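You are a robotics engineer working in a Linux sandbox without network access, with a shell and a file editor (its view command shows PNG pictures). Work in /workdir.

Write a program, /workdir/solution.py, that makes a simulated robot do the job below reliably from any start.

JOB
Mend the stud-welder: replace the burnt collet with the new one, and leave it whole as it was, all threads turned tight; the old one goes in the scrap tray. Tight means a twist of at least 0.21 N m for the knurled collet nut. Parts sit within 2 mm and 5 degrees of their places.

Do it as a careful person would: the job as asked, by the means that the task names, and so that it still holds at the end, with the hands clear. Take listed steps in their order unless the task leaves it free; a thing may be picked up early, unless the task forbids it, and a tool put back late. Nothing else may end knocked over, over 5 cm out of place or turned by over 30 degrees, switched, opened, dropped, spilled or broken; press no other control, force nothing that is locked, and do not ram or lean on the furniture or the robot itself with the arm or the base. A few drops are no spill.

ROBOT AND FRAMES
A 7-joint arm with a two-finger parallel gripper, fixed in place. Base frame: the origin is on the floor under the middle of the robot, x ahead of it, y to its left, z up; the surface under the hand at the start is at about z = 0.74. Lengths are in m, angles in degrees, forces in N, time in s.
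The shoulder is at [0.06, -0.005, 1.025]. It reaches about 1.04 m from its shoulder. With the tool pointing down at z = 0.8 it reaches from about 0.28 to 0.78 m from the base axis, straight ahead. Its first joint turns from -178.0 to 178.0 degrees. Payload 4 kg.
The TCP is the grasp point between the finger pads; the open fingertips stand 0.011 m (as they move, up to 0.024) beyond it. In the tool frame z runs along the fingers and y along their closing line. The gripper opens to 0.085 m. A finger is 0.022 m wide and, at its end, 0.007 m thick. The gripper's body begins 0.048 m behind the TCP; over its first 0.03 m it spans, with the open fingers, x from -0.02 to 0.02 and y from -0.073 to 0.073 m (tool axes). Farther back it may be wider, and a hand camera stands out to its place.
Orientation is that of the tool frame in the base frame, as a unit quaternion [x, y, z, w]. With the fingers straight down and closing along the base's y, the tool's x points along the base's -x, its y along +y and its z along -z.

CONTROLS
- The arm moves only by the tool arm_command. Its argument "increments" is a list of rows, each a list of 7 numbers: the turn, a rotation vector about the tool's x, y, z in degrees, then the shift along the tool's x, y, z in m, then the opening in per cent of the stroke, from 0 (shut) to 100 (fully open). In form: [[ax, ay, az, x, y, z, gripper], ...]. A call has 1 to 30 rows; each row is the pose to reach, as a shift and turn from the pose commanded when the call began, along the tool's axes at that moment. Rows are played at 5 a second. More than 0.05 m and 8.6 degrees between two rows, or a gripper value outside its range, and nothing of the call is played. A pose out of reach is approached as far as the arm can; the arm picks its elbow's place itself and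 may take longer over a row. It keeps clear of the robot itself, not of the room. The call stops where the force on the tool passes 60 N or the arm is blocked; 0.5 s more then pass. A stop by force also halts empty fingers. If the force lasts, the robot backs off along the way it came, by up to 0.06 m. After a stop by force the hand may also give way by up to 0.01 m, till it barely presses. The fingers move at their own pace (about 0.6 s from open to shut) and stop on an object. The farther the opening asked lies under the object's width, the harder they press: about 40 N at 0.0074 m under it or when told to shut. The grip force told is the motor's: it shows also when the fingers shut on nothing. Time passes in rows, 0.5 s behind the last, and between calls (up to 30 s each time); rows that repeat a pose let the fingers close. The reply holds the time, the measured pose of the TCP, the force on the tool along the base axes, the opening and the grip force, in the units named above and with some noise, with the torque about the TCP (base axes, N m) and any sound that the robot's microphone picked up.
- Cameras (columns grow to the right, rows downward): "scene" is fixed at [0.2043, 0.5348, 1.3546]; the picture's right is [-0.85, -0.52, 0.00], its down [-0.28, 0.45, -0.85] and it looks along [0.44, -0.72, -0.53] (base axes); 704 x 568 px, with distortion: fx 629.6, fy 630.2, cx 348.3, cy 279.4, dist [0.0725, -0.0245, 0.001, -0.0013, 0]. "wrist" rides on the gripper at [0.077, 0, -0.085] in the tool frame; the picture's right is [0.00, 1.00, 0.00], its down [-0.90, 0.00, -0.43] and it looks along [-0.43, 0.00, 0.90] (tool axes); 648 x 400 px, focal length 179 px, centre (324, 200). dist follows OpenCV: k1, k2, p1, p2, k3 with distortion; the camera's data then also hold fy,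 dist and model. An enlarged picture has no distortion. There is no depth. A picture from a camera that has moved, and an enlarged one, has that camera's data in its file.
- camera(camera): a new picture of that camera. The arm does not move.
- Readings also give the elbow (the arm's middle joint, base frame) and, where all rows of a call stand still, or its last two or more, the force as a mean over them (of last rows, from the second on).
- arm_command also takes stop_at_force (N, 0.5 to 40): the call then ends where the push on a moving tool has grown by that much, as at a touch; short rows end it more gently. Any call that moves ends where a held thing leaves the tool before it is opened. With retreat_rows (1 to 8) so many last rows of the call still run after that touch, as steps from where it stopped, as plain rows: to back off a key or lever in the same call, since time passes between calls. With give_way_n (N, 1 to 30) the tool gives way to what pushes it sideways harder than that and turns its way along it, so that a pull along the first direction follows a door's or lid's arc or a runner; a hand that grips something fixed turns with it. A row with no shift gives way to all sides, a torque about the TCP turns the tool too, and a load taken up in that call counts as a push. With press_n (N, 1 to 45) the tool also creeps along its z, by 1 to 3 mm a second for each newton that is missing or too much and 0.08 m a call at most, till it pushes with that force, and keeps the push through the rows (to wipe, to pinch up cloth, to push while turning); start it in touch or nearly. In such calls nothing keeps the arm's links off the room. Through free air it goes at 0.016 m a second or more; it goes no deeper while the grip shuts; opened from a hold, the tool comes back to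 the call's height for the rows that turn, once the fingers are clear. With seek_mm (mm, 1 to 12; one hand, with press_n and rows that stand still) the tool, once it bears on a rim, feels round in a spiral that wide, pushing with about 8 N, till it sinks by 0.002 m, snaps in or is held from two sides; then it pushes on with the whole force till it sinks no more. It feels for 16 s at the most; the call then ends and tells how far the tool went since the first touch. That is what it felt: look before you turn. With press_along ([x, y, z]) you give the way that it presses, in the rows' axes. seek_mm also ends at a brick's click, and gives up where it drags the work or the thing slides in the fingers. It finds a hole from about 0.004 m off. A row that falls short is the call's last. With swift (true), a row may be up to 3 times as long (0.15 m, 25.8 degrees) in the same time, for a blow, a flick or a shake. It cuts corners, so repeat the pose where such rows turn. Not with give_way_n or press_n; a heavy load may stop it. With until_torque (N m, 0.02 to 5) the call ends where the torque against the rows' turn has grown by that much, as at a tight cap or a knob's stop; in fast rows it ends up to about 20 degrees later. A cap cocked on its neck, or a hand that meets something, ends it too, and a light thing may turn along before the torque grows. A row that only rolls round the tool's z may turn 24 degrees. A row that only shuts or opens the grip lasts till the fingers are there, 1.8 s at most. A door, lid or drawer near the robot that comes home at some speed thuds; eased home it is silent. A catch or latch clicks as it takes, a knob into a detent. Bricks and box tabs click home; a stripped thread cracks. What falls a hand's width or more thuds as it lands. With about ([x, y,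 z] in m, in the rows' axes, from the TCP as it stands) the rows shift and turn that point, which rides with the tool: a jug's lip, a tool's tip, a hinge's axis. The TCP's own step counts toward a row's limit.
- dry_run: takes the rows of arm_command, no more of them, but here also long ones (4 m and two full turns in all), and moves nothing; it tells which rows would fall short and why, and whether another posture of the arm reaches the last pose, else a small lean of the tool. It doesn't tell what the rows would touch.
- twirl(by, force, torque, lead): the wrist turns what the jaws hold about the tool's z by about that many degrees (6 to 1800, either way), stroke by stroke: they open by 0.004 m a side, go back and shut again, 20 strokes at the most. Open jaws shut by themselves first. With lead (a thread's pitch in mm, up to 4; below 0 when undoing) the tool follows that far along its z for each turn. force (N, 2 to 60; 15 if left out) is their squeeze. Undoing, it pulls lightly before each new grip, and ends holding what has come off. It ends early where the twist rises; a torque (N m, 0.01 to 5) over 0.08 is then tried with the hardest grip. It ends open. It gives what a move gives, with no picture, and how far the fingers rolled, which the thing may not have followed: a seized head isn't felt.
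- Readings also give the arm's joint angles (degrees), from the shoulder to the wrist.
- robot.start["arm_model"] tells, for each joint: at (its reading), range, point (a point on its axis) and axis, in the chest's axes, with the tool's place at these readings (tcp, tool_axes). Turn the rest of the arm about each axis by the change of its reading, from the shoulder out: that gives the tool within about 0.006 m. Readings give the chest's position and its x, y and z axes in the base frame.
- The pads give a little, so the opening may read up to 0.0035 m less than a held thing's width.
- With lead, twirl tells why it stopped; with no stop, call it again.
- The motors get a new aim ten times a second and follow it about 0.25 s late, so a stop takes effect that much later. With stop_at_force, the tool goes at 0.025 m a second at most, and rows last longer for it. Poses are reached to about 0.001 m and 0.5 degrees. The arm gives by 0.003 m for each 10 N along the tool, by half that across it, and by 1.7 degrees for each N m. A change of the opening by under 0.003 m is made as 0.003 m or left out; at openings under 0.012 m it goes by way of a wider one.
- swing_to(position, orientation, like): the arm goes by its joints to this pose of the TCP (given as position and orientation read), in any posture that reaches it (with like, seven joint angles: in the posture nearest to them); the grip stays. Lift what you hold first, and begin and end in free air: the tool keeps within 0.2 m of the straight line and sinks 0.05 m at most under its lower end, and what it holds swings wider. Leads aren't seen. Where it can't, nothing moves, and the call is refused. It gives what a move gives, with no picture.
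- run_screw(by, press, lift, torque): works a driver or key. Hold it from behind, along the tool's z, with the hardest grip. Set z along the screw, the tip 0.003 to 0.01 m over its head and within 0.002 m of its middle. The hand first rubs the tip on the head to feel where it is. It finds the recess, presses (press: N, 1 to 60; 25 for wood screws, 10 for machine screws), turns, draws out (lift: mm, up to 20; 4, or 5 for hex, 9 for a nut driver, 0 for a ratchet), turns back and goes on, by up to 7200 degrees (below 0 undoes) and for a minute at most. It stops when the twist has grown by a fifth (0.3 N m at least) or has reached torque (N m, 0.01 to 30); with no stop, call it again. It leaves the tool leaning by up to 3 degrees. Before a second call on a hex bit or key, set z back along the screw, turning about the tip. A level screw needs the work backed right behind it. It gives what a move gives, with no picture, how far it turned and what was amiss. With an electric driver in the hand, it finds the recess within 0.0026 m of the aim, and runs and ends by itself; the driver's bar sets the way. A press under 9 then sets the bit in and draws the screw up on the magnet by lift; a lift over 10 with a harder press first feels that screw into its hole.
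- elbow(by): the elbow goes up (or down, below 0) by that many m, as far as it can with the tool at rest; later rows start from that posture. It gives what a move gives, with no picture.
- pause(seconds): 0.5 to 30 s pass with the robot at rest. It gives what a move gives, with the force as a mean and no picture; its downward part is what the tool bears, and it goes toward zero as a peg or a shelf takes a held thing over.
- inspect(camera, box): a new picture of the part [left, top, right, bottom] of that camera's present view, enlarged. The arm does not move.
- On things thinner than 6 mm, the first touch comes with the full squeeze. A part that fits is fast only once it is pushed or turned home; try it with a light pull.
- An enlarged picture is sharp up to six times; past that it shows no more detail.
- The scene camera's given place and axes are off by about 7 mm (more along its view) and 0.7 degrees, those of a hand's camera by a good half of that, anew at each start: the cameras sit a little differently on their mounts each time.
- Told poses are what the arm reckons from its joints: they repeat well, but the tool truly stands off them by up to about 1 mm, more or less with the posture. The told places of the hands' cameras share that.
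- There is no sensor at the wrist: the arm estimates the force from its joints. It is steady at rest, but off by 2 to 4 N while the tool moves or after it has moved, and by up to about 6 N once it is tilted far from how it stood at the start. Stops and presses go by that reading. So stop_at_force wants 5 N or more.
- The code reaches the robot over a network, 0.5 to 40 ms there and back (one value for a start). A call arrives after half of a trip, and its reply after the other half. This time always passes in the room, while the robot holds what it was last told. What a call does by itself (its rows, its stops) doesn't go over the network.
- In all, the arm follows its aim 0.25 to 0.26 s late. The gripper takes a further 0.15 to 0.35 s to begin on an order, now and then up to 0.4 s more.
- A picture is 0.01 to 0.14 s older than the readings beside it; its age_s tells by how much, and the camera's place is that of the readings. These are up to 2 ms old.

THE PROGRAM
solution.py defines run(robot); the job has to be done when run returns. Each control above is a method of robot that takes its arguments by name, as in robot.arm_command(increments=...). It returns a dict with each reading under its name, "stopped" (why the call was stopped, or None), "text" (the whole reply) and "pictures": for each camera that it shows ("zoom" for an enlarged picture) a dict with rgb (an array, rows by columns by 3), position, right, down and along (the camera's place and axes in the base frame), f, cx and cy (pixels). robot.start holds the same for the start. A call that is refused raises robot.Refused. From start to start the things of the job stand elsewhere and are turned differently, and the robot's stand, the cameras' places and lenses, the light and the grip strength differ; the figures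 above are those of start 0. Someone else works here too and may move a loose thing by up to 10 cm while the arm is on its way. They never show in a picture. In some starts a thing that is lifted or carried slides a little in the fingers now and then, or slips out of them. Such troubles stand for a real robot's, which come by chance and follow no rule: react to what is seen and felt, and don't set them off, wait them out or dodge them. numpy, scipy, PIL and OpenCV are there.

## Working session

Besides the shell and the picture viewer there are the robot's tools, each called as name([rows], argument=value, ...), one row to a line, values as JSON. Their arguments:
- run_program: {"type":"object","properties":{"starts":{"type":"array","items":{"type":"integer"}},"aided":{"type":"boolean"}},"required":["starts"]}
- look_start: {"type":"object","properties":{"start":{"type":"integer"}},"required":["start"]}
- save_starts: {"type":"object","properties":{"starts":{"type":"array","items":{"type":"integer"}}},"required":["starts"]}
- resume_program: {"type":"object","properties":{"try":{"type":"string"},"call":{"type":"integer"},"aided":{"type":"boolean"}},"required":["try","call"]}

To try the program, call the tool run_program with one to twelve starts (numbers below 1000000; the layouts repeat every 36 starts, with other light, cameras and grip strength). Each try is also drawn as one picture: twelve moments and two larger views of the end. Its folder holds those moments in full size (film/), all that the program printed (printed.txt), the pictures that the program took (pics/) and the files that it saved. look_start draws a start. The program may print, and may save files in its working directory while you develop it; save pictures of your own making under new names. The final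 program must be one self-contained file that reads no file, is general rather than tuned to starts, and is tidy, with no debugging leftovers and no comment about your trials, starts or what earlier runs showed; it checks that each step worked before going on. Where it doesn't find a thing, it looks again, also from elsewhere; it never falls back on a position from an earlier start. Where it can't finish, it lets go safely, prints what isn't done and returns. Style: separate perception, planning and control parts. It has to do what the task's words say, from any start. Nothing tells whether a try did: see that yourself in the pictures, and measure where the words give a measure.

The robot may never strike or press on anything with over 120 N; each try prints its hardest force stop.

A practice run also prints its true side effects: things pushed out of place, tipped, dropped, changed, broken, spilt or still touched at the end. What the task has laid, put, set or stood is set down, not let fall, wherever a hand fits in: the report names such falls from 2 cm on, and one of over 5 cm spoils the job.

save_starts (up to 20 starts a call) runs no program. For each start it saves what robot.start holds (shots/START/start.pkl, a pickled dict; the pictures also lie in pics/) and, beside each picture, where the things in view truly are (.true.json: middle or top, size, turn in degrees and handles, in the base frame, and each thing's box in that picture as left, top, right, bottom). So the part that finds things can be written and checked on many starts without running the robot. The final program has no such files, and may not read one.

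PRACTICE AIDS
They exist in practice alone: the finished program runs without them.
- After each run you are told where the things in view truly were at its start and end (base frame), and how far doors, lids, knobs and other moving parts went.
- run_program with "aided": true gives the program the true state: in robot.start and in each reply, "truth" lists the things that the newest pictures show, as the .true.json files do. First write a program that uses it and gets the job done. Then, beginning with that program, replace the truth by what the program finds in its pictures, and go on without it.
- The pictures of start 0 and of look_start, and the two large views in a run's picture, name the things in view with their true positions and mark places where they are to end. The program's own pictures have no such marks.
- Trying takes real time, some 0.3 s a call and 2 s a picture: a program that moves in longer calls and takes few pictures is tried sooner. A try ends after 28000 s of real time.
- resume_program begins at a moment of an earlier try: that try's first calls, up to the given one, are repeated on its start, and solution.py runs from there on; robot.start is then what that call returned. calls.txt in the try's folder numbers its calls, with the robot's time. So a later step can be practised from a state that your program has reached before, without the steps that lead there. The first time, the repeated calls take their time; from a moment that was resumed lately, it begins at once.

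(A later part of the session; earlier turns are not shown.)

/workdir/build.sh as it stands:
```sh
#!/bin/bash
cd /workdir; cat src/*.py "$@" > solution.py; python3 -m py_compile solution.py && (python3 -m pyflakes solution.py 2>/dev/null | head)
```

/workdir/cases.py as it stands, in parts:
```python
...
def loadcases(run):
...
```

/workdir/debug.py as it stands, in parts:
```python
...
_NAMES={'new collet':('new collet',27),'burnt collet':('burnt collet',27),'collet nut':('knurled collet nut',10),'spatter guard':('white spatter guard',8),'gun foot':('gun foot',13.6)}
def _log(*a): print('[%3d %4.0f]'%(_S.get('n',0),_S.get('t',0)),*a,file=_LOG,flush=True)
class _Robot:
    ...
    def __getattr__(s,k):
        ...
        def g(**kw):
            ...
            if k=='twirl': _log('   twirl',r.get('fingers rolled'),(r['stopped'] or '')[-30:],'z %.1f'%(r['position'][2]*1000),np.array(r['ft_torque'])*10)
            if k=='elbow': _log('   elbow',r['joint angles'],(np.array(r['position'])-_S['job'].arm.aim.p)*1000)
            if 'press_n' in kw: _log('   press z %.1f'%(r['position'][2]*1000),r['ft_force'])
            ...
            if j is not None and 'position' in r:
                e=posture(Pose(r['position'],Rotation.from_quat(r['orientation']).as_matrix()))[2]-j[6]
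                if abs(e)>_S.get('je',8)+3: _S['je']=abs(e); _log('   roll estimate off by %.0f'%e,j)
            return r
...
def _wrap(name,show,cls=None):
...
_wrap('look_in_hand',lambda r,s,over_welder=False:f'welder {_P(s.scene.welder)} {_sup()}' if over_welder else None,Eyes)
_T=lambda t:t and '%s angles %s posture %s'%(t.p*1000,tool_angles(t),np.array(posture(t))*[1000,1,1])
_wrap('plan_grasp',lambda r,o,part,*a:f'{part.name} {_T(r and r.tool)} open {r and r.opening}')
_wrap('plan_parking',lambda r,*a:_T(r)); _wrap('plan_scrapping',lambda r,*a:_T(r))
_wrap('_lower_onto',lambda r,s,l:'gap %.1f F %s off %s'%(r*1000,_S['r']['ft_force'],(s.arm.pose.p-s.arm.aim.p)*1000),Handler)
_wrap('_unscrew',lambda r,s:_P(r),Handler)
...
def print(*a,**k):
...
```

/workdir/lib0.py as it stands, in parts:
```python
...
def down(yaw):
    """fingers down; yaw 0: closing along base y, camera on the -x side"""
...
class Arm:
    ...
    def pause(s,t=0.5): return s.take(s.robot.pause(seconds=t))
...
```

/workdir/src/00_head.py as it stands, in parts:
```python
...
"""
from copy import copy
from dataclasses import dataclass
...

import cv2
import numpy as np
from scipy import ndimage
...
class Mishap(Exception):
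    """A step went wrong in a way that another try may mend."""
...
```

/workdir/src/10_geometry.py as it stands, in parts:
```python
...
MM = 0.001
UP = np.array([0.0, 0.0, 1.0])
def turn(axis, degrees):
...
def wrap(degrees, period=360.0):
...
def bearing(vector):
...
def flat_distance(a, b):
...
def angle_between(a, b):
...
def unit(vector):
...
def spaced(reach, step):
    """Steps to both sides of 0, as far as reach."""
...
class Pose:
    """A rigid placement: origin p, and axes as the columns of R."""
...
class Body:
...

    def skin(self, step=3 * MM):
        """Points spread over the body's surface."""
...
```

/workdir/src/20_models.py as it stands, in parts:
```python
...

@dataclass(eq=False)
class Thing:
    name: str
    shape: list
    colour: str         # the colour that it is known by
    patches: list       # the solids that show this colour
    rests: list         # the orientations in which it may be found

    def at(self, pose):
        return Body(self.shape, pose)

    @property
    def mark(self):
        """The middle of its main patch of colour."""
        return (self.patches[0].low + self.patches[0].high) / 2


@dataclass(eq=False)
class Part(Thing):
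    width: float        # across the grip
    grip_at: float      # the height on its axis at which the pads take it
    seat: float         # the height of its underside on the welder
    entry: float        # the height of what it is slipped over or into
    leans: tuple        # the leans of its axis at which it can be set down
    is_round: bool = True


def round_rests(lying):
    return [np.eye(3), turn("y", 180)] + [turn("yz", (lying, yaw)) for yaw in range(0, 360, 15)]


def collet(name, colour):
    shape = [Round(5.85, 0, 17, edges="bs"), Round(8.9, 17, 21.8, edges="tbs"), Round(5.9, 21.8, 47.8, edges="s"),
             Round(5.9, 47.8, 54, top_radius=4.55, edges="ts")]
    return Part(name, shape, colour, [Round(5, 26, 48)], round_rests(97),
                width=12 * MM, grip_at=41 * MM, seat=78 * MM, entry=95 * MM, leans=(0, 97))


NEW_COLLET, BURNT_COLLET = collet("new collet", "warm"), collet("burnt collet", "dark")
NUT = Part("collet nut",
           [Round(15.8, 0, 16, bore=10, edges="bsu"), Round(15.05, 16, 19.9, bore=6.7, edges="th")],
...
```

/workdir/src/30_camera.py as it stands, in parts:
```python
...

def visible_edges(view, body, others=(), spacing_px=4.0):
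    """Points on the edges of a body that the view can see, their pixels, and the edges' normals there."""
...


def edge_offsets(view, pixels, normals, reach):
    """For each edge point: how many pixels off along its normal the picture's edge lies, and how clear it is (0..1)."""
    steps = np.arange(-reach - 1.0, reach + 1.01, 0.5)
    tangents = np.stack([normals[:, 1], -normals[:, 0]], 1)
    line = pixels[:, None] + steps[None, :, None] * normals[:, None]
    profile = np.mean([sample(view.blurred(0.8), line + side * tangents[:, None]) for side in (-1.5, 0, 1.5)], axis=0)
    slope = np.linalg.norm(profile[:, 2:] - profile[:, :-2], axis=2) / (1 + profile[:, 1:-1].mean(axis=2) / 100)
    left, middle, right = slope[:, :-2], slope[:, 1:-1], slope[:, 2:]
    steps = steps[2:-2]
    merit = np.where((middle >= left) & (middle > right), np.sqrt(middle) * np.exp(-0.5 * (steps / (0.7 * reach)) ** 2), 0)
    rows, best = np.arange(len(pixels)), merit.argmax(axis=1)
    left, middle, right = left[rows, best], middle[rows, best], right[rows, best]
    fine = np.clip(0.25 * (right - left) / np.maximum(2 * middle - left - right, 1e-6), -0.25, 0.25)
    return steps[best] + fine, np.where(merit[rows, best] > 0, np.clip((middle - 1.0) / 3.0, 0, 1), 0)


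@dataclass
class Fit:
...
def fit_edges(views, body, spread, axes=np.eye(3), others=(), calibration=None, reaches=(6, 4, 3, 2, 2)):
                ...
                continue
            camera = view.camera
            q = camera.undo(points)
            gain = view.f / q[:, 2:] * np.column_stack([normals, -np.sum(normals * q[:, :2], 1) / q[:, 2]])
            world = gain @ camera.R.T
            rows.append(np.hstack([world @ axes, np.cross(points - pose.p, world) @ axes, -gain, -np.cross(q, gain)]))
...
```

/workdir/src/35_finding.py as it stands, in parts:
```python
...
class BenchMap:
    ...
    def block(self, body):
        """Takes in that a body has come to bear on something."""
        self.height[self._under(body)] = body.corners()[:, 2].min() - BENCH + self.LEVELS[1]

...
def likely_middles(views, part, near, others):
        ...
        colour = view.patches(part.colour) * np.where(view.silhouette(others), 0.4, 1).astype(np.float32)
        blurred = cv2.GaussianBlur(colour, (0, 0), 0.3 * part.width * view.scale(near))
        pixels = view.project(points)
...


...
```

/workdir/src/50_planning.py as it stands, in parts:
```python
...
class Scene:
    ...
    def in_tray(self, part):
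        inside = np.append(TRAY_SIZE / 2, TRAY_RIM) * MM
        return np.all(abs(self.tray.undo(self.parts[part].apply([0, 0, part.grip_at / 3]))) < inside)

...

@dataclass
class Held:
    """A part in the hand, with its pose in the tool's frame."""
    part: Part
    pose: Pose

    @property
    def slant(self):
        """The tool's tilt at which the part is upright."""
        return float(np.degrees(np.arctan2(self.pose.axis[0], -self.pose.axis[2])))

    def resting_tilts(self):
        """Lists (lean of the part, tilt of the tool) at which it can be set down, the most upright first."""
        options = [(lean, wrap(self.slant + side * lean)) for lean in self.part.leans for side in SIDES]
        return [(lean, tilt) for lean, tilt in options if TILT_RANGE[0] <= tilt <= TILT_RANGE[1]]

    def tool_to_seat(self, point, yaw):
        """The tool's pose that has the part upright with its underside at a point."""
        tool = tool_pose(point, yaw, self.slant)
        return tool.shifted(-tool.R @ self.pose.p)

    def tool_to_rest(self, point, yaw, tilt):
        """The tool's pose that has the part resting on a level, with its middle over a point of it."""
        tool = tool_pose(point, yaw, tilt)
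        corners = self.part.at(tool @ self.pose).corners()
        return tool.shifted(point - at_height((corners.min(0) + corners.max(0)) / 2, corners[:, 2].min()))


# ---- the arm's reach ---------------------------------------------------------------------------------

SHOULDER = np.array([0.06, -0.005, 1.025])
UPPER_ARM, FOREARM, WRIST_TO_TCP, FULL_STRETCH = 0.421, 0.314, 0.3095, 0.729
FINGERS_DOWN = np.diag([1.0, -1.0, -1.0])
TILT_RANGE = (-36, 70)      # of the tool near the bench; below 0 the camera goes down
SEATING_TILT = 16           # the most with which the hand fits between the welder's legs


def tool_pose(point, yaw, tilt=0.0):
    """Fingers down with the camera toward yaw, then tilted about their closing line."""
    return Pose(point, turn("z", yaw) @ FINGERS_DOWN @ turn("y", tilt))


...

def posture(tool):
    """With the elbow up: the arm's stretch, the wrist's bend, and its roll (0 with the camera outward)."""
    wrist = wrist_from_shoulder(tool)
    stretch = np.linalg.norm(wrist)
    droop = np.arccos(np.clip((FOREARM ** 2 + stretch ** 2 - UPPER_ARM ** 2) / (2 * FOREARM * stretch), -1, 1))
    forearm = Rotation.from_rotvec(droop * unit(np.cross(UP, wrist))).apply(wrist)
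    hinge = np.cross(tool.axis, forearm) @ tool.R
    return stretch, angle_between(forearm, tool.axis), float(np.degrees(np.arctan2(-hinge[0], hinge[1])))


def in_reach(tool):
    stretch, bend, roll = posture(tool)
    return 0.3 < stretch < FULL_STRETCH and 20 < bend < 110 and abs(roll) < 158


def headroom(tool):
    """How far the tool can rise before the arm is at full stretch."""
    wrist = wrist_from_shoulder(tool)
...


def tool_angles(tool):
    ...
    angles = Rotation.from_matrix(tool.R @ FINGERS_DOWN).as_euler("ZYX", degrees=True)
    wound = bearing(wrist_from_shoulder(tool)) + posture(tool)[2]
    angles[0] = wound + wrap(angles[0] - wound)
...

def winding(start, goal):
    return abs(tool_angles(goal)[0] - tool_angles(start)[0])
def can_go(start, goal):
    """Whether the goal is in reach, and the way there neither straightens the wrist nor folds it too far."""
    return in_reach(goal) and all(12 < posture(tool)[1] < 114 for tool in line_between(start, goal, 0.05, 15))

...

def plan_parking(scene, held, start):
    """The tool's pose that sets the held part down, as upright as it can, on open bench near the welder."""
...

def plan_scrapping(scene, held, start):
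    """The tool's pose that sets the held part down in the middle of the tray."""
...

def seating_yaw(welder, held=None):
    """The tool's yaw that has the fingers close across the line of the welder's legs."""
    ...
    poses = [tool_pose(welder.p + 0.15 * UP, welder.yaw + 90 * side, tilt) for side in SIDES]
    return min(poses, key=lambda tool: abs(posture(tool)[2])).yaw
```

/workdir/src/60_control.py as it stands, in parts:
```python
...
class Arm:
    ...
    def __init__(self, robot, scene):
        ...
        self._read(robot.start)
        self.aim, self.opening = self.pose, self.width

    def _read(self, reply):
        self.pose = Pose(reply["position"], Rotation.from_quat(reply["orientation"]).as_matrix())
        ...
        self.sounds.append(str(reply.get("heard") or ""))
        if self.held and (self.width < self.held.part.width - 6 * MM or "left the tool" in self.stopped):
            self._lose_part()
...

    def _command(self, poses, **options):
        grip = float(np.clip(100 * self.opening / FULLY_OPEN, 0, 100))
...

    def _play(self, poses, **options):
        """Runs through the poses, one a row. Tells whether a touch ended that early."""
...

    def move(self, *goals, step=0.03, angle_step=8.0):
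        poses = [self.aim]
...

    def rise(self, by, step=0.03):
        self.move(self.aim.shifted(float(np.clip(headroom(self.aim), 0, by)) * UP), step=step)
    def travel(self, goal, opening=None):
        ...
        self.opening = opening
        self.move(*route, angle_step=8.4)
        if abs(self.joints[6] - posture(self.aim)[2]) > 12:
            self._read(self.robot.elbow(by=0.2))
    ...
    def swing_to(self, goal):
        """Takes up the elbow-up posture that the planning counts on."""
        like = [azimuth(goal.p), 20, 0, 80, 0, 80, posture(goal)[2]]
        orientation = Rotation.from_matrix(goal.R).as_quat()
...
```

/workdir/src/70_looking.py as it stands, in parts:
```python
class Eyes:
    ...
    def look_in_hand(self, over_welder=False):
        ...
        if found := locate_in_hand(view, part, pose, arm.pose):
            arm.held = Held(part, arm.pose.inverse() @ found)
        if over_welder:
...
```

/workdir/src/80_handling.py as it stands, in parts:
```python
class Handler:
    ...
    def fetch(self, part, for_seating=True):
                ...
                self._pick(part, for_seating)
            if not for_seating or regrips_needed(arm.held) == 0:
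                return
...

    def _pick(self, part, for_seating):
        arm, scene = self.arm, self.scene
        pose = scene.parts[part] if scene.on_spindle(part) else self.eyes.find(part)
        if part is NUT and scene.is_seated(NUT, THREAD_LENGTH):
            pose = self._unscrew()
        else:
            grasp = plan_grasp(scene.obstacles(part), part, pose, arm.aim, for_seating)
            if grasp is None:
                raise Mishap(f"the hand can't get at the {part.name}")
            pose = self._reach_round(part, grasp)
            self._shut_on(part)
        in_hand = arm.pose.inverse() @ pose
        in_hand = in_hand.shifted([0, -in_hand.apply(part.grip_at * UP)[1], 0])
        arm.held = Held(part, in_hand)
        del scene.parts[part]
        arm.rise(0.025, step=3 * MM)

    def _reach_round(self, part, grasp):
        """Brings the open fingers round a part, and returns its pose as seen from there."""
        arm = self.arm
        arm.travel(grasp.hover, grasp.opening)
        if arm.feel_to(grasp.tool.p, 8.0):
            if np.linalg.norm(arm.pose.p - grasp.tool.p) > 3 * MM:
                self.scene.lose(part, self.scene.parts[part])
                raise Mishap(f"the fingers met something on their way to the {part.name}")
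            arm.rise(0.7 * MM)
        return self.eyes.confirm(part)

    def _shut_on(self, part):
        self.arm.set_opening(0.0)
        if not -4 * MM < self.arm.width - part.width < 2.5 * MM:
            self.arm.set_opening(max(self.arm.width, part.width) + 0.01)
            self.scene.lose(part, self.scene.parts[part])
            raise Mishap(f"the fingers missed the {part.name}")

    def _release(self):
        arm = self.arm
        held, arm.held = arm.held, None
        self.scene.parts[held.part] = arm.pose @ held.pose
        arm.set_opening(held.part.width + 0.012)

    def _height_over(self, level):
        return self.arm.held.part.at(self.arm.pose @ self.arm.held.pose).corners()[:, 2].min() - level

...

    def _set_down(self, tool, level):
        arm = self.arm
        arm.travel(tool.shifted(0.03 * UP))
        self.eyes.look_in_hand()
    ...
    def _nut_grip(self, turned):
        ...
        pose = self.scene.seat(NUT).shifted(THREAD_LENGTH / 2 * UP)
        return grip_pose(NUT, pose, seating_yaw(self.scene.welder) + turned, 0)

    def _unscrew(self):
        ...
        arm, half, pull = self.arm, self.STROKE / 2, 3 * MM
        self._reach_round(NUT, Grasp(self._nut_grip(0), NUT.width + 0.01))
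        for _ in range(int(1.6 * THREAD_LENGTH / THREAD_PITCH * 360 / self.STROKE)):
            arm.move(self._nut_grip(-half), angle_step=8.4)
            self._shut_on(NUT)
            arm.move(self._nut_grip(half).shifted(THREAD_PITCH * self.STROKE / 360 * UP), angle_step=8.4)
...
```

View /workdir/v/a.png

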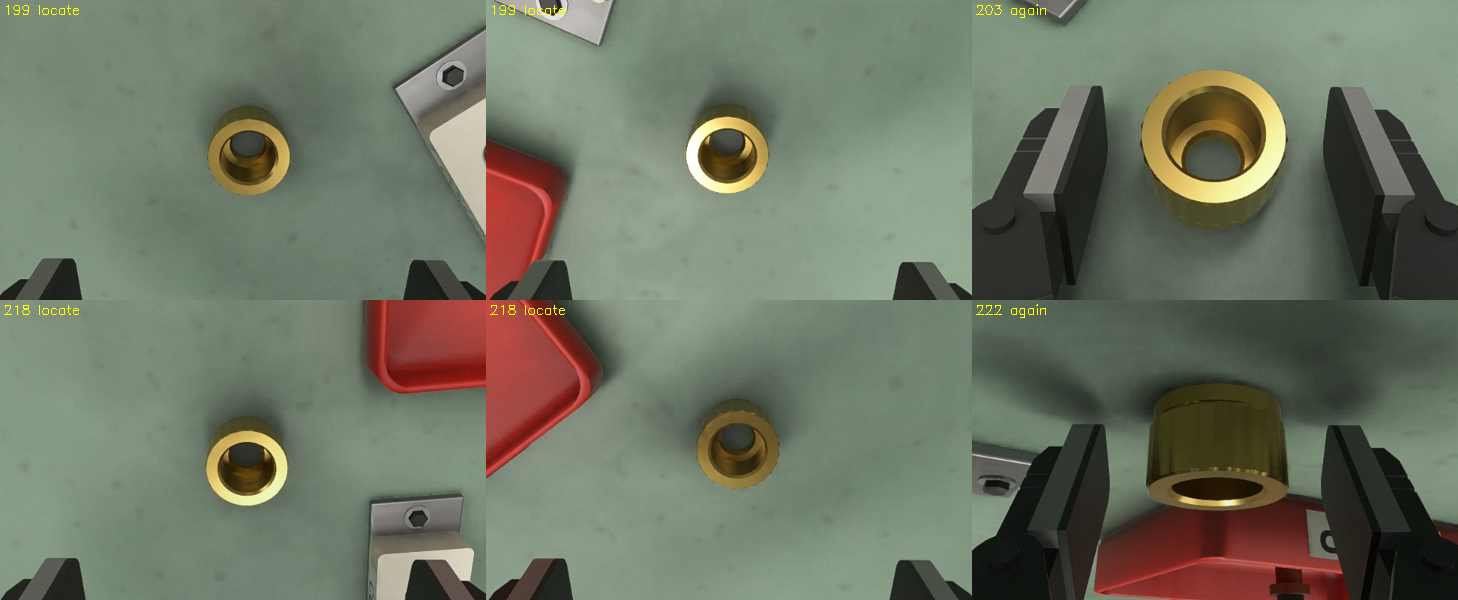

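```bash
cd /workdir && cat > exp.py <<'E'
def EXPERIMENT(job):
    arm=job.arm; r=job.robot
    arm.swing_to(tool_pose([0.54,0,1.0],-90))
    def dry(*goals):
        poses=[arm.aim]
        for g in goals: poses+=line_between(poses[-1],g,0.1,30)
        rows=[[*map(float,arm.aim.turn_to(p)),*map(float,arm.aim.undo(p.p)),100.] for p in poses[1:]]
        return r.dry_run(increments=rows)
    g=tool_pose([.8243,-.1804,.7944],135,-15); h=g.shifted(-0.04*g.axis)
    rep=dry(h); _log({k:v for k,v in rep.items() if k!='pictures'})
    for z in (0.8,0.9,1.0):
        for want in (0.715,0.72,0.725,0.729,0.735):
            w=z+WRIST_TO_TCP-SHOULDER[2]; x=0.06+np.sqrt(want**2-w*w)
            _log(z,want,dry(tool_pose([x,0,z],-90))['text'][:200])
    for yaw,tilt in ((135,-15),(195,15),(195,-15),(135,15),(165,24)):
        g=tool_pose([.8243,-.1804,.7944],yaw,tilt); h=g.shifted(-0.04*g.axis)
        _log(yaw,tilt,_T(h),dry(tool_pose([.7,-.15,.9],yaw),h,g)['text'][:300])
E
./build.sh debug.py exp.py
```

```text
(no output)
```

run_program(starts=[7], aided=true)

```text
start 7: the program ran to its end; ended at 13 s after 22 calls; force stops 0; side effects: none; picture: runs/024_start7/film.png
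truly, at the start (base frame, m): new collet middle [0.826, -0.182, 0.767], turned -147.0 degrees; white spatter guard middle [0.64, -0.23, 0.841], turned -90.0 degrees; knurled collet nut middle [0.64, -0.23, 0.835], turned -90.0 degrees; gun foot middle [0.64, -0.23, 0.876], turned -90.0 degrees; scrap top [0.64, 0.16, 0.744], turned -90.0 degrees
truly, at the end (base frame, m): new collet middle [0.826, -0.182, 0.767], turned -147.0 degrees; white spatter guard middle [0.64, -0.23, 0.841], turned -90.0 degrees; knurled collet nut middle [0.64, -0.23, 0.835], turned -90.0 degrees; gun foot middle [0.64, -0.23, 0.876], turned -90.0 degrees; scrap top [0.64, 0.16, 0.744], turned -90.0 degrees; scrap tray middle [0.64, 0.16, 0.752], turned -90.0 degrees
```

```bash
cd /workdir && cat $(ls -d runs/* | tail -1)/log.txt | cut -c1-700
```

```text
[  2   13] {'stopped': None, 'text': 'would fall short: row 7, 8 (row 7: joint 4 at its end (1 is at the shoulder); short by 0.043 m and 298.0 degrees; another posture of the arm reaches the last pose)', 'would fall short': 'row 7, 8 (row 7: joint 4 at its end (1 is at the shoulder); short by 0.043 m and 298.0 degrees; another posture of the arm reaches the last pose)', 'truth': [{'name': 'new collet', 'centre': [0.826, -0.182, 0.767], 'size': [0.018, 0.018, 0.054], 'yaw': -147.0, 'tilt': 0, 'foot_top_z': [0.74, 0.794]}, {'name': 'white spatter guard', 'centre': [0.64, -0.23, 0.841], 'size': [0.04, 0.04, 0.016], 'yaw': -90.0, 'tilt': 0, 'foot_top_z': [0.833, 0.849]}, {'name': 'knurled collet
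[  3   13] 0.8 0.715 every row is in reach
[  4   13] 0.8 0.72 every row is in reach
[  5   13] 0.8 0.725 every row is in reach
[  6   13] 0.8 0.729 every row is in reach
[  7   13] 0.8 0.735 every row is in reach
[  8   13] 0.9 0.715 every row is in reach
[  9   13] 0.9 0.72 every row is in reach
[ 10   13] 0.9 0.725 every row is in reach
[ 11   13] 0.9 0.729 every row is in reach
[ 12   13] 0.9 0.735 every row is in reach
[ 13   13] 1.0 0.715 every row is in reach
[ 14   13] 1.0 0.72 every row is in reach
[ 15   13] 1.0 0.725 every row is in reach
[ 16   13] 1.0 0.729 every row is in reach
[ 17   13] 1.0 0.735 every row is in reach
[ 18   13] 135 -15 [ 817.  -173.1  833. ] angles [135.  15.   0.] posture [717.2  71.9 142.1] would fall short: row 7, 8, 9, 10, 11 (row 7: joint 7 at its end (1 is at the shoulder); short by 0.004 m and 34.0 degrees; another posture of the arm reaches the last pose)
[ 19   13] 195 15 [ 834.3 -177.7  833. ] angles [-165.  -15.    0.] posture [ 871.7  110.6 -153.3] would fall short: row 4, 5, 6 (row 4: joint 4 at its end (1 is at the shoulder); short by 0.032 m and 3.0 degrees; no clear posture reaches the last pose from here)
[ 20   13] 195 -15 [ 814.3 -183.1  833. ] angles [-165.   15.    0.] posture [ 713.6   69.8 -146.6] every row is in reach
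[ 21   13] 135 15 [ 831.6 -187.7  833. ] angles [135. -15.   0.] posture [868.8 110.1 149.3] would fall short: row 7, 8, 9, 10, 11 (row 7: joint 7 at its end (1 is at the shoulder); short by 0.004 m and 34.0 degrees; no clear posture reaches the last pose from here)
[ 22   13] 165 24 [ 840.  -184.6  830.9] angles [165. -24.   0.] posture [930.5 119.5 178. ] would fall short: row 7, 8, 10, 11, 12 (row 7: joint 7 at its end (1 is at the shoulder); short by 0.003 m and 31.0 degrees; no clear posture reaches the last pose from here)
```

```bash
cd /workdir && cat > dims2.py <<'E'
exec(open('/workdir/cases.py').read())
import sys
from scipy.optimize import least_squares
C=[c for r in ('022','023_start1','023_start2','023_start4','023_start12','023_start14') for c in loadcases(r)['cases'] if c['result']]
for part in (GUARD,NUT,NEW_COLLET,FOOT):
    for i,solid in enumerate(part.shape[:4 if part is not FOOT else 2]):
        if not isinstance(solid,Round): continue
        for key in solid.edges:
            rows=[];offs=[];n=0;cl_=[]
            for c in C:
                if c['part'] is not part: continue
                for v in c['views']:
                    shape=[copy(s) for s in part.shape]
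                    for j,s in enumerate(shape): s.edges=key if j==i else ''
                    pose=c['result']
                    try: p,px,nm=visible_edges(v,Body(shape,pose),c['others'])
                    except ValueError: continue
                    if len(p)<3: continue
                    o,cl=edge_offsets(v,px,nm,max(3,int(1.0*MM*v.scale(pose.p))))
                    q=pose.undo(p); rad=q*[1,1,0]; rad/=np.linalg.norm(rad,axis=1,keepdims=True)
                    dr=((v.project(p+1e-4*rad@pose.R.T)-px)*nm).sum(1)*10; dz=((v.project(p+1e-4*pose.axis)-px)*nm).sum(1)*10
                    rows.append(np.c_[dr,dz]);offs.append(o);cl_.append(cl);n+=1
            if not rows: continue
            J=np.vstack(rows);o=np.concatenate(offs);cl=np.concatenate(cl_)
            r=least_squares(lambda x:np.r_[cl*(J@x-o),x*1],[0,0],loss='cauchy',f_scale=1.)
            print(part.name,i,key,'n',len(o),'clarity %.2f'%cl.mean(),'dr,dz',r.x,'med res %.2f -> %.2f'%(np.median(abs(o[cl>.5])),np.median(abs(J@r.x-o)[cl>.5])))
E
python3 dims2.py
```

```text
spatter guard 0 b n 2740 clarity 0.95 dr,dz [0.17 0.72] med res 0.58 -> 0.38
spatter guard 0 s n 766 clarity 0.98 dr,dz [0.18 0.  ] med res 1.13 -> 0.55
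spatter guard 0 u n 382 clarity 0.95 dr,dz [-0.99  2.3 ] med res 3.46 -> 0.37
spatter guard 1 t n 6482 clarity 0.95 dr,dz [ 0.03 -0.13] med res 0.48 -> 0.45
spatter guard 1 h n 2519 clarity 0.99 dr,dz [0.05 0.24] med res 0.60 -> 0.46
collet nut 0 b n 3136 clarity 0.93 dr,dz [-0.11  0.06] med res 0.79 -> 0.68
collet nut 0 s n 1940 clarity 0.96 dr,dz [-0.  0.] med res 0.59 -> 0.59
collet nut 0 u n 794 clarity 0.90 dr,dz [0.27 0.47] med res 1.63 -> 0.95
collet nut 1 t n 5317 clarity 1.00 dr,dz [-0.21  0.14] med res 1.11 -> 0.84
collet nut 1 h n 2161 clarity 1.00 dr,dz [0.02 0.07] med res 0.50 -> 0.50
new collet 0 b n 471 clarity 0.92 dr,dz [-0.05  0.36] med res 0.73 -> 0.47
new collet 0 s n 137 clarity 0.94 dr,dz [0.01 0.  ] med res 0.46 -> 0.45
new collet 1 t n 1804 clarity 1.00 dr,dz [0.13 0.1 ] med res 0.58 -> 0.39
new collet 1 b n 1116 clarity 0.92 dr,dz [-0.07  0.4 ] med res 0.99 -> 0.66
new collet 1 s n 344 clarity 1.00 dr,dz [0.1 0. ] med res 0.59 -> 0.47
new collet 2 s n 2426 clarity 0.99 dr,dz [ 0. -0.] med res 0.44 -> 0.45
new collet 3 t n 1356 clarity 0.99 dr,dz [ 0.09 -0.11] med res 0.65 -> 0.50
new collet 3 s n 517 clarity 1.00 dr,dz [ 0.01 -0.01] med res 0.51 -> 0.51
gun foot 1 t n 4302 clarity 0.96 dr,dz [0.02 0.23] med res 0.69 -> 0.35
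gun foot 1 s n 1524 clarity 0.99 dr,dz [-0.04 -0.  ] med res 0.28 -> 0.25
gun foot 1 h n 3127 clarity 0.96 dr,dz [ 0.13 -0.31] med res 0.82 -> 0.54
```

```bash
cd /workdir && python3 - <<'E'
def sub(f,a,b,n=1):
    s=open(f).read(); assert s.count(a)>=1,(f,a); open(f,'w').write(s.replace(a,b,n))
def between(f,a,b,new):
    s=open(f).read(); i=s.index(a); j=s.index(b,i) if b else len(s); open(f,'w').write(s[:i]+new+s[j:])
f='src/20_models.py'
between(f,'@dataclass(eq=False)\nclass Part','STACK =','''@dataclass(eq=False)
class Grip:
    width: float            # across the pads
    at: np.ndarray          # the point of the part between the pads
    is_round: bool = True   # else the pads close along the part's x only
    floor: float = 0.0      # how far above the part's lowest point the fingertips have to stay


@dataclass(eq=False)
class Part(Thing):
    grips: list             # the proper grip, then those that only serve to get the part into the open
    seat: float             # the height of its underside on the welder
    entry: float            # the height of what it is slipped over or into
    leans: tuple            # the leans of its axis at which it can be set down

    @property
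    def grip(self):
        return self.grips[0]

    @property
    def is_round(self):
        return self.grip.is_round


def round_rests(lying):
    return [np.eye(3), turn("y", 180)] + [turn("yz", (lying, yaw)) for yaw in range(0, 360, 15)]


def collet(name, colour):
    shape = [Round(5.8, 0, 17.4, edges="bs"), Round(9, 17.4, 21.9, edges="tbs"), Round(5.9, 21.9, 47.8, edges="s"),
             Round(5.9, 47.8, 53.9, top_radius=4.62, edges="ts")]
    return Part(name, shape, colour, [Round(5, 26, 48)], round_rests(97),
                [Grip(12 * MM, 41 * MM * UP), Grip(18 * MM, 20 * MM * UP)],
                seat=78 * MM, entry=95 * MM, leans=(0, 97))


NEW_COLLET, BURNT_COLLET = collet("new collet", "warm"), collet("burnt collet", "dark")
NUT = Part("collet nut",
           [Round(15.75, 0, 16, bore=10.6, edges="bsu"), Round(14.9, 16, 20, bore=6.7, edges="th")],
           "warm", [Round(15, 2, 18, bore=11)], round_rests(90),
           [Grip(32 * MM, 14 * MM * UP)],
           seat=85 * MM, entry=132 * MM, leans=(0, 90, 180))
GUARD = Part("spatter guard",
             [Round(19.7, 0, 12.8, bore=17.3, edges="bsu"), Round(19.9, 12.8, 15.8, bore=8.35, edges="th")],
             "pale", [Round(19, 8, 15, bore=12)], round_rests(90),
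             [Grip(40 * MM, 12 * MM * UP)],
             seat=93 * MM, entry=132 * MM, leans=(0, 90, 180))
FOOT = Part("gun foot",
            [slab(38.2, 128, 0, 9, corner=8.2, edges="tb"), Round(14.9, 9, 26.1, bore=10.9, edges="tsh"),
             *(Round(4.15, 5, 9.01, at=(0, 52 * side), edges="t") for side in SIDES)],
            "warm", [Round(14.5, 12, 26, bore=11)], [turn("z", yaw) for yaw in range(0, 180, 5)],
            [Grip(38 * MM, 12 * MM * UP, is_round=False), Grip(30 * MM, 20 * MM * UP, floor=10 * MM),
             *(Grip(38 * MM, np.array([0, 45 * side, 5]) * MM, is_round=False) for side in SIDES)],
            seat=122.3 * MM, entry=134 * MM, leans=(0,))
''')

f='src/30_camera.py'
between(f,'def edge_offsets','@dataclass\nclass Fit','''def edge_offsets(view, pixels, normals, reach):
    """For each edge point: how many pixels off along its normal the picture's edge lies, and how clear it is (0..1)."""
    steps = spaced(reach + 1.0, 0.5)
    tangents = np.stack([normals[:, 1], -normals[:, 0]], 1)
    line = pixels[:, None] + steps[None, :, None] * normals[:, None]
    profile = np.mean([sample(view.blurred(0.8), line + side * tangents[:, None]) for side in (-1.5, 0, 1.5)], axis=0)
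    slope = np.linalg.norm(profile[:, 2:] - profile[:, :-2], axis=2) / (1 + profile[:, 1:-1].mean(axis=2) / 100)
    left, middle, right = slope[:, :-2], slope[:, 1:-1], slope[:, 2:]
    steps = steps[2:-2]
    merit = ((middle >= left) & (middle > right)) * np.sqrt(middle) * np.exp(-0.5 * (steps / (0.7 * reach)) ** 2)
    rows, best = np.arange(len(pixels)), merit.argmax(axis=1)
    left, middle, right = left[rows, best], middle[rows, best], right[rows, best]
    fine = np.clip(0.25 * (right - left) / np.maximum(2 * middle - left - right, 1e-6), -0.25, 0.25)
    return steps[best] + fine, np.where(merit[rows, best] > 0, np.clip((middle - 1.0) / 3.0, 0, 1), 0)


''')
sub(f,'''            camera = view.camera
            q = camera.undo(points)
            gain = view.f / q[:, 2:] *''','''            camera = view.camera
            grain = max(1.0, MODEL_GRAIN * view.scale(pose.p))      # the pixels that count as one
            q = camera.undo(points)
            gain = view.f / grain / q[:, 2:] *''')
sub(f,'''edge_offsets(view, pixels, normals, reach)
            offsets.append(offset)''','''edge_offsets(view, pixels, normals, reach * grain)
            offsets.append(offset / grain)''')
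sub(f,'''def visible_edges(''','''MODEL_GRAIN = 0.2 * MM      # how true the models are


def visible_edges(''')

f='src/50_planning.py'
sub(f,"self.parts[part].apply([0, 0, part.grip_at / 3])","self.parts[part].apply(part.grip.at / 2)")
between(f,'@dataclass\nclass Held','    def tool_to_seat','''@dataclass
class Held:
    """A part in the hand, with its pose in the tool's frame."""
    part: Part
    grip: Grip
    pose: Pose

    @classmethod
    def between_pads(cls, part, grip, pose):
        """The part after the pads have closed on it, which centres it and brings it square to them."""
        across = np.array([0.0, 1.0, 0.0])
        if grip.is_round:
            squaring = np.cross(pose.axis, unit(pose.axis * (1, 0, 1)))
        else:
            squaring = np.cross(pose.R[:, 0], across * np.sign(pose.R[1, 0]))
        R = Rotation.from_rotvec(squaring).as_matrix() @ pose.R
        return cls(part, grip, Pose(pose.apply(grip.at) * (1, 0, 1) - R @ grip.at, R))

    @property
    def slant(self):
        """The tool's tilt at which the part is upright."""
        return float(np.degrees(np.arctan2(self.pose.axis[0], -self.pose.axis[2])))

    def resting_tilts(self):
        """Lists (lean of the part, tilt of the tool) at which it can be set down, the most upright first."""
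        options = {(lean, round(wrap(self.slant + side * lean), 3)) for lean in self.part.leans for side in SIDES}
        options = sorted((lean, tilt) for lean, tilt in options if TILT_RANGE[0] <= tilt <= TILT_RANGE[1])
        return options if self.grip is self.part.grip else sorted(options, key=lambda option: abs(option[1]))[:1]

    def regrips_needed(self):
        """How often the part has to be set down before it can go on the welder; None if it can't be set down."""
        if self.grip is self.part.grip and abs(self.slant) <= SEATING_TILT:
            return 0
        options = self.resting_tilts()
        return 1 + self.part.leans.index(options[0][0]) if options else None

''')
between(f,'def posture(tool)','def headroom','''def posture(tool):
    """With the elbow up: the arm's stretch, the forearm's twist, the wrist's bend, and its roll (0: camera outward)."""
    wrist = wrist_from_shoulder(tool)
    stretch, elbow_hinge = np.linalg.norm(wrist), unit(np.cross(UP, wrist))
    droop = np.arccos(np.clip((FOREARM ** 2 + stretch ** 2 - UPPER_ARM ** 2) / (2 * FOREARM * stretch), -1, 1))
    forearm = Rotation.from_rotvec(droop * elbow_hinge).apply(wrist)
    hinge = np.cross(forearm, tool.axis)
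    x, y, _ = hinge @ tool.R
    return Posture(stretch, angle_between(elbow_hinge, hinge), angle_between(forearm, tool.axis), bearing((-y, x)))


def in_reach(tool):
    stretch, twist, bend, roll = posture(tool)
    return 0.3 < stretch < FULL_STRETCH and twist < 105 and 22 < bend < 110 and abs(roll) < 155


''')
sub(f,'def tool_pose(','Posture = namedtuple("Posture", "stretch twist bend roll")\n\n\ndef tool_pose(')
sub(f,'''welder's legs


Posture''','''welder's legs

Posture''')
sub(f,"+ posture(tool)[2]","+ posture(tool).roll")
sub(f,"all(12 < posture(tool)[1] < 114 for","all(15 < posture(tool).bend < 114 for")
sub(f,"abs(posture(tool)[2])).yaw","abs(posture(tool).roll)).yaw")
between(f,'@dataclass\nclass Grasp','def seating_yaw','''@dataclass
class Grasp:
    grip: Grip
    tool: Pose
    opening: float

    @property
    def hover(self):
        return self.tool.shifted(-0.04 * self.tool.axis)

    def holding(self, part, pose):
        return Held.between_pads(part, self.grip, self.tool.inverse() @ pose)


def grip_pose(part, grip, pose, yaw, tilt):
    """The tool's pose that has the pads on the part and the fingertips just above what the part rests on."""
    tip, half_width = fingertip(grip.width), 0.011
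    tool = tool_pose(pose.apply(grip.at), yaw, tilt)
    tool = tool.shifted((half_width - tip) * tool.axis)
    lowest = tool.apply([[side * half_width, 0, tip] for side in SIDES])[:, 2].min()
    return tool.shifted(max(0.0, part.at(pose).underside() + grip.floor + MM - lowest) * UP)


def grip_yaws(grip, pose):
    if not grip.is_round:
        return pose.yaw + np.array([90, -90])
    if abs(pose.axis[2]) < 0.98:
        return bearing(pose.axis) + np.array([0, 180])
    return pose.yaw + np.arange(0, 360, 15)


def plan_grasps(obstacles, part, pose, start, for_seating=True):
    """Yields the ways to take a part, the best first. One that lies is taken so that it can be stood up."""
    queue, order = [], count()
    for grip in part.grips:
        for yaw, tilt in product(grip_yaws(grip, pose), (0, -8, 8, -15, 15, -24, 24, -30, -35, 35, 45, 55, 62)):
            tool = grip_pose(part, grip, pose, yaw, tilt)
            held = Held.between_pads(part, grip, tool.inverse() @ pose)
            regrips = held.regrips_needed()
            if regrips is not None and in_reach(tool) and headroom(tool) > 0.035:
                cost = abs(tilt) / 12 + winding(start, tool) / 400 + 5 * part.grips.index(grip)
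                if for_seating and regrips:
                    cost += 12 * regrips + abs(held.resting_tilts()[0][1]) / 10
                for spare, penalty in ((0.02, 0), (0.009, 1)):
                    heappush(queue, (cost + penalty, next(order), Grasp(grip, tool, grip.width + spare), False))
    obstacles = obstacles[obstacles[:, 2] > part.at(pose).underside() + 2 * MM]
    space = cache(lambda opening: Space(obstacles, opening))
    while queue:
        cost, _, grasp, checked = heappop(queue)
        tool, shut = grasp.tool, space(grasp.grip.width)
        if checked:
            yield grasp
        elif shut.clearance(tool) > 0.5 * MM and shut.lowest(tool) > BENCH - MM:
            way = (tool, tool.shifted(-0.02 * tool.axis), grasp.hover, tool.shifted(0.025 * UP))
            gap = min(space(grasp.opening).clearance(pose) for pose in way)
            if gap > MM and can_go(start, grasp.hover):
                heappush(queue, (cost + 3 * (1 - gap / Space.PLENTY) ** 3, next(order), grasp, True))


def yaws_from(start):
    return [start.yaw + turned for turned in sorted(range(-180, 180, 15), key=abs)]


def plan_parkings(scene, held, start):
    """Yields tool poses that set the held part down, as upright as they can, on open bench near the welder."""
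    obstacles = scene.obstacles()
    space = Space(obstacles, held.grip.width + 0.02, held)
    radius = np.linalg.norm(held.part.at(Pose(np.zeros(3))).corners()[:, :2], axis=1).max()
    cells, room = scene.bench.cells[::4, ::4], scene.bench.room(scene.bodies())[::4, ::4] - radius
    merit = (np.minimum(room, 0.075) - 0.1 * np.linalg.norm(cells - scene.welder.p, axis=2)
             - 0.4 * np.maximum(abs(np.linalg.norm((cells - SHOULDER)[..., :2], axis=2) - 0.53) - 0.07, 0))
    spots = cells[room > 0.03][np.argsort(-merit[room > 0.03])][:90:3]
    for choosy, (lean, tilt) in product((True, False), held.resting_tilts() or [(None, 0.0)]):
        for spot, yaw in product(spots, yaws_from(start)):
            tool = held.tool_to_rest(spot, yaw, tilt)
            if in_reach(tool) and headroom(tool) > 0.08 and space.clearance(tool) > 0.02 and can_go(start, tool):
                if not (choosy and lean) or can_stand_up(obstacles, held.part, tool @ held.pose, tool):
                    yield tool


def can_stand_up(obstacles, part, pose, start):
    """Whether a part that lies at this pose can be taken so that it can be set down upright."""
    grasp = next(plan_grasps(obstacles, part, pose, start), None)
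    return grasp and grasp.holding(part, pose).regrips_needed() <= 1


def plan_scrappings(scene, held, start):
    """Yields tool poses that set the held part down in the middle of the tray."""
    space = Space(scene.obstacles(), held.grip.width + 0.02)
    tilts = sorted((tilt for _, tilt in held.resting_tilts()), key=abs) + [0.0]
    for tilt, yaw in product(tilts, yaws_from(start)):
        tool = held.tool_to_rest(scene.tray.p + TRAY_FLOOR * MM * UP, yaw, tilt)
        if can_go(start, tool) and headroom(tool) > 0.05 and space.clearance(tool.shifted(0.012 * UP)) > 0.008:
            yield tool


''')
sub('src/10_geometry.py','    def skin(self','''    def underside(self):
        return self.corners()[:, 2].min()

    def skin(self''')
sub('src/35_finding.py','body.corners()[:, 2].min() - BENCH','body.underside() - BENCH')
sub('src/35_finding.py','0.3 * part.width','0.3 * part.grip.width')
f='src/00_head.py'
between(f,'from copy','\nimport cv2','''from collections import namedtuple
from copy import copy
from dataclasses import dataclass, replace
from functools import cache
from heapq import heappop, heappush
from itertools import count, islice, product
''')
sub('src/70_looking.py',"arm.held = Held(part, arm.pose.inverse() @ found)","arm.held = replace(arm.held, pose=arm.pose.inverse() @ found)")

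f='src/60_control.py'
sub(f,"self.held.part.width - 6","self.held.grip.width - 6")
between(f,'    def _command','    def _play','''    def _rows(self, poses):
        """The poses as rows, with turns that wind on past half a circle."""
        rows, turned = [], np.zeros(3)
        for pose in poses:
            short = self.aim.turn_to(pose)
            long = short * (1 - 360 / max(np.linalg.norm(short), 1e-9))
            turned = min(short, long, key=lambda vector: np.linalg.norm(vector - turned))
            rows.append([*map(float, turned), *map(float, self.aim.undo(pose.p)), 100 * self.opening / FULLY_OPEN])
        return rows

    def _command(self, poses, **options):
        self._read(self.robot.arm_command(increments=self._rows(poses), **options))

    def reaches(self, *goals):
        """Asks the robot whether it could go through these poses."""
        poses = path_through(self.aim, goals, 0.1, 30)
        return "would fall short" not in self.robot.dry_run(increments=self._rows(poses[:30]))

''')
between(f,'    def move(','    def rise','''    def move(self, *goals, step=0.03):
        self._play(path_through(self.aim, goals, step) + [goals[-1]])

''')
sub(f,"self.move(*route, angle_step=8.4)","self.move(*route)")
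sub(f,"posture(self.aim)[2]","posture(self.aim).roll")
sub(f,"posture(goal)[2]","posture(goal).roll")
sub(f,"self.aim, self.opening = self.pose, self.width\n\n    def _read","self.aim, self.opening = self.pose, FULLY_OPEN\n\n    def _read")
sub('src/50_planning.py','def winding(','''def path_through(start, goals, step, angle_step=8.4):
    return [pose for a, b in zip((start, *goals), goals) for pose in line_between(a, b, step, angle_step)]


def winding(''')

f='src/80_handling.py'
s=open(f).read().replace(', angle_step=8.4','').replace('NUT.width','NUT.grip.width').replace('regrips_needed(arm.held)','arm.held.regrips_needed()'); open(f,'w').write(s)
between(f,'    def _pick(','    def _height_over','''    def _pick(self, part, for_seating):
        arm, scene = self.arm, self.scene
        pose = scene.parts[part] if scene.on_spindle(part) else self.eyes.find(part)
        if part is NUT and scene.is_seated(NUT, THREAD_LENGTH):
            grip, pose = NUT.grip, self._unscrew()
        else:
            grasps = islice(plan_grasps(scene.obstacles(part), part, pose, arm.aim, for_seating), 40)
            grasp = next((grasp for grasp in grasps if arm.reaches(grasp.hover, grasp.tool)), None)
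            if grasp is None:
                raise Mishap(f"the hand can't get at the {part.name}")
            grip, pose = grasp.grip, self._reach_round(part, grasp)
            self._shut_on(part, grip)
        arm.held = Held.between_pads(part, grip, arm.pose.inverse() @ pose)
        del scene.parts[part]
        arm.rise(0.025, step=3 * MM)

    def _reach_round(self, part, grasp):
        """Brings the open fingers round a part, and returns its pose as seen from there."""
        arm = self.arm
        arm.travel(grasp.hover, grasp.opening)
        if arm.feel_to(grasp.tool.p, 8.0):
            if np.linalg.norm(arm.pose.p - grasp.tool.p) > 3 * MM:
                self.scene.lose(part, self.scene.parts[part])
                raise Mishap(f"the fingers met something on their way to the {part.name}")
            arm.rise(0.7 * MM)
        return self.eyes.confirm(part)

    def _shut_on(self, part, grip):
        self.arm.set_opening(0.0)
        if not -4 * MM < self.arm.width - grip.width < 2.5 * MM:
            self.arm.set_opening(min(max(self.arm.width, grip.width) + 0.01, FULLY_OPEN))
            self.scene.lose(part, self.scene.parts[part])
            raise Mishap(f"the fingers missed the {part.name}")

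    def _release(self):
        arm = self.arm
        held, arm.held = arm.held, None
        self.scene.parts[held.part] = arm.pose @ held.pose
        arm.set_opening(held.grip.width + 0.012)

''')
sub(f,"(self.arm.pose @ self.arm.held.pose).corners()[:, 2].min() - level","(self.arm.pose @ self.arm.held.pose).underside() - level")
sub(f,'''    def _set_down(self, tool, level):
        arm = self.arm
''','''    def _set_down(self, options, level):
        arm = self.arm
        tool = next((tool for tool in islice(options, 40) if arm.reaches(tool.shifted(0.03 * UP), tool)), None)
        if tool is None:
            raise Mishap(f"the hand finds no way to set the {arm.held.part.name} down")
''')
sub(f,"plan_parking(","plan_parkings("); sub(f,"plan_scrapping(","plan_scrappings(")
sub(f,"grip_pose(NUT, pose,","grip_pose(NUT, NUT.grip, pose,")
sub(f,"Grasp(self._nut_grip(0),","Grasp(NUT.grip, self._nut_grip(0),")
sub(f,"self._shut_on(NUT)","self._shut_on(NUT, NUT.grip)")

f='debug.py'
sub(f,".as_matrix()))[2]-j[6]",".as_matrix())).roll-j[6]")
sub(f,"np.array(posture(t))*[1000,1,1]","np.array(posture(t))*[1000,1,1,1]")
between(f,"_wrap('plan_grasp'","_wrap('_lower_onto'",'''_rr=Handler._reach_round
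def _reach_round(s,part,g):
    _log('grasp',part.name,'grip',part.grips.index(g.grip),_T(g.tool),'open %.0f'%(g.opening*1000)); return _rr(s,part,g)
Handler._reach_round=_reach_round
_wrap('_release',lambda r,s:_T(s.arm.pose),Handler)
''')
sub(f,"            if k=='elbow'","            if 'would fall short' in r: _log('   dry',r['would fall short'][:150])\n            if k=='arm_command' and 'short' in r['text']: _log('   short',r['text'][:250])\n            if 0 and k=='elbow'")
sub(f,"_S.get('je',8)+3","_S.get('je',25)+3")
E
grep -n "count" src/*.py | grep -v '"""\|#' | head -30; ./build.sh debug.py
```

```text
src/00_head.py:12:from itertools import count, islice, product
src/10_geometry.py:43:    count = int(round(reach / step))
src/10_geometry.py:44:    return np.arange(-count, count + 1) * step
src/10_geometry.py:104:    def _ring(self, radius, z, count):
src/10_geometry.py:105:        a = (np.arange(count) + 0.5) * 2 * np.pi / count
src/10_geometry.py:106:        points = np.stack([radius * np.cos(a), radius * np.sin(a), np.full(count, z)], 1) + self.centre
src/10_geometry.py:107:        return points, np.stack([-np.sin(a), np.cos(a), np.zeros(count)], 1)
src/10_geometry.py:168:    count = max(1, int(length / spacing))
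src/10_geometry.py:169:    return a + np.outer((np.arange(count) + 0.5) / count, b - a), np.tile((b - a) / length, (count, 1))
src/30_camera.py:30:        counts, reds, blues = np.histogram2d(*tints[green].T, bins=50, range=[(-0.45, 0.05)] * 2)
src/30_camera.py:31:        i, j = np.unravel_index(ndimage.gaussian_filter(counts, 2).argmax(), counts.shape)
src/35_finding.py:16:        largest = islands == 1 + np.bincount(islands.ravel())[1:].argmax()
src/35_finding.py:67:    count, labels = cv2.connectedComponents(cv2.dilate(mask, np.ones((3, 3))))
src/35_finding.py:69:    for label, box in zip(range(1, count), ndimage.find_objects(labels)):
src/50_planning.py:148:    count = int(np.ceil(max(np.linalg.norm(goal.p - start.p) / step, np.linalg.norm(b - a) / angle_step, 1e-3)))
src/50_planning.py:149:    shares = np.arange(1, count + 1)[:, None] / count
src/50_planning.py:279:    queue, order = [], count()
src/60_control.py:88:        count = max(1, int(np.ceil(np.linalg.norm(point - self.aim.p) / (2.5 * MM))))
src/60_control.py:89:        poses = [Pose(p, self.aim.R) for p in np.linspace(self.aim.p, point, count + 1)[1:]]
```

```bash
cd /workdir && cat > ed.py <<'E'
def sub(f,a,b,n=1):
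    s=open(f).read(); assert s.count(a)>=1,(f,a); open(f,'w').write(s.replace(a,b,n))
def between(f,a,b,new):
    s=open(f).read(); i=s.index(a); j=s.index(b,i) if b else len(s); open(f,'w').write(s[:i]+new+s[j:])
E
python3 - <<'E'
from ed import *
f='src/50_planning.py'
sub(f,"queue, order = [], count()","grasps, queue = [], []")
sub(f,"                    heappush(queue, (cost + penalty, next(order), Grasp(grip, tool, grip.width + spare), False))",
"                    heappush(queue, (cost + penalty, len(grasps), False))\n                    grasps.append(Grasp(grip, tool, grip.width + spare))")
sub(f,"""        cost, _, grasp, checked = heappop(queue)
""","""        cost, index, checked = heappop(queue)
        grasp = grasps[index]
""")
sub(f,"next(order), grasp, True","index, True")
sub('src/00_head.py',"count, islice","islice")
E
cat > exp_drop.py <<'E'
NDROP=4
def EXPERIMENT(job):
    arm,hands,scene=job.arm,job.hands,job.scene
    rng=np.random.default_rng(int(job.robot.start['pictures']['wrist']['rgb'].sum())+SEED)
    for name,step in job.steps()[:3]: job.persist(step)
    def hover(): return arm.held.tool_to_seat(scene.welder.p+(arm.held.part.entry+0.022)*UP,seating_yaw(scene.welder,arm.held))
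    def drop_on_way(goal):
        space=Space(scene.obstacles(),max(arm.opening,arm.width),arm.held)
        poses=path_through(arm.aim,plan_route(space,arm.aim,goal),0.03)
        poses=poses[:rng.integers(2,len(poses)+1)]
        if len(poses)>20: arm._play(poses[:-20]); poses=poses[-20:]
        held,arm.held=arm.held,None
        rows=arm._rows(poses)
        for r in rows[-2:]: r[6]=(held.grip.width+0.012)/FULLY_OPEN*100
        arm._read(job.robot.arm_command(increments=rows)); arm.aim=poses[-1]; arm.opening=held.grip.width+0.012
        scene.lose(held.part,arm.pose@held.pose); arm._read(job.robot.pause(seconds=2))
        _log('@@ DROP',held.part.name,'from',scene.welder.undo((arm.pose@held.pose).p)*1000)
        job.back_off()
    def torture(part):
        try:
            job.persist(lambda: hands.fetch(part))
            for i in range(NDROP):
                try:
                    if rng.random()<.5 or flat_distance(arm.aim.p,scene.welder.p)<.12:
                        arm.travel(hover()); drop_on_way(next(plan_parkings(scene,arm.held,arm.aim)).shifted(.03*UP))
                    else: drop_on_way(hover())
                except Mishap as m: _log('@@ real',m); job.back_off()
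                n=_S['n']; job.persist(lambda: hands.fetch(part)); _log('@@ OK',part.name,'calls',_S['n']-n)
            job.persist(lambda: job.take_off(part)); return True
        except GiveUp as g:
            _log('@@ FAIL',part.name,g)
            job.eyes.overview(); job.robot.camera(camera='scene'); _log('@@',[t for t in _S['truth'] if t['name']==_NAMES[part.name][0]])
            if arm.held: arm._read(job.robot.arm_command(increments=[[0,0,0,0,0,0,100]])); arm.held=None; arm.opening=FULLY_OPEN
    for part in (FOOT,GUARD,NUT,BURNT_COLLET,NEW_COLLET): torture(part)
SEED=0
E
./build.sh debug.py exp_drop.py
```

```text
(no output)
```

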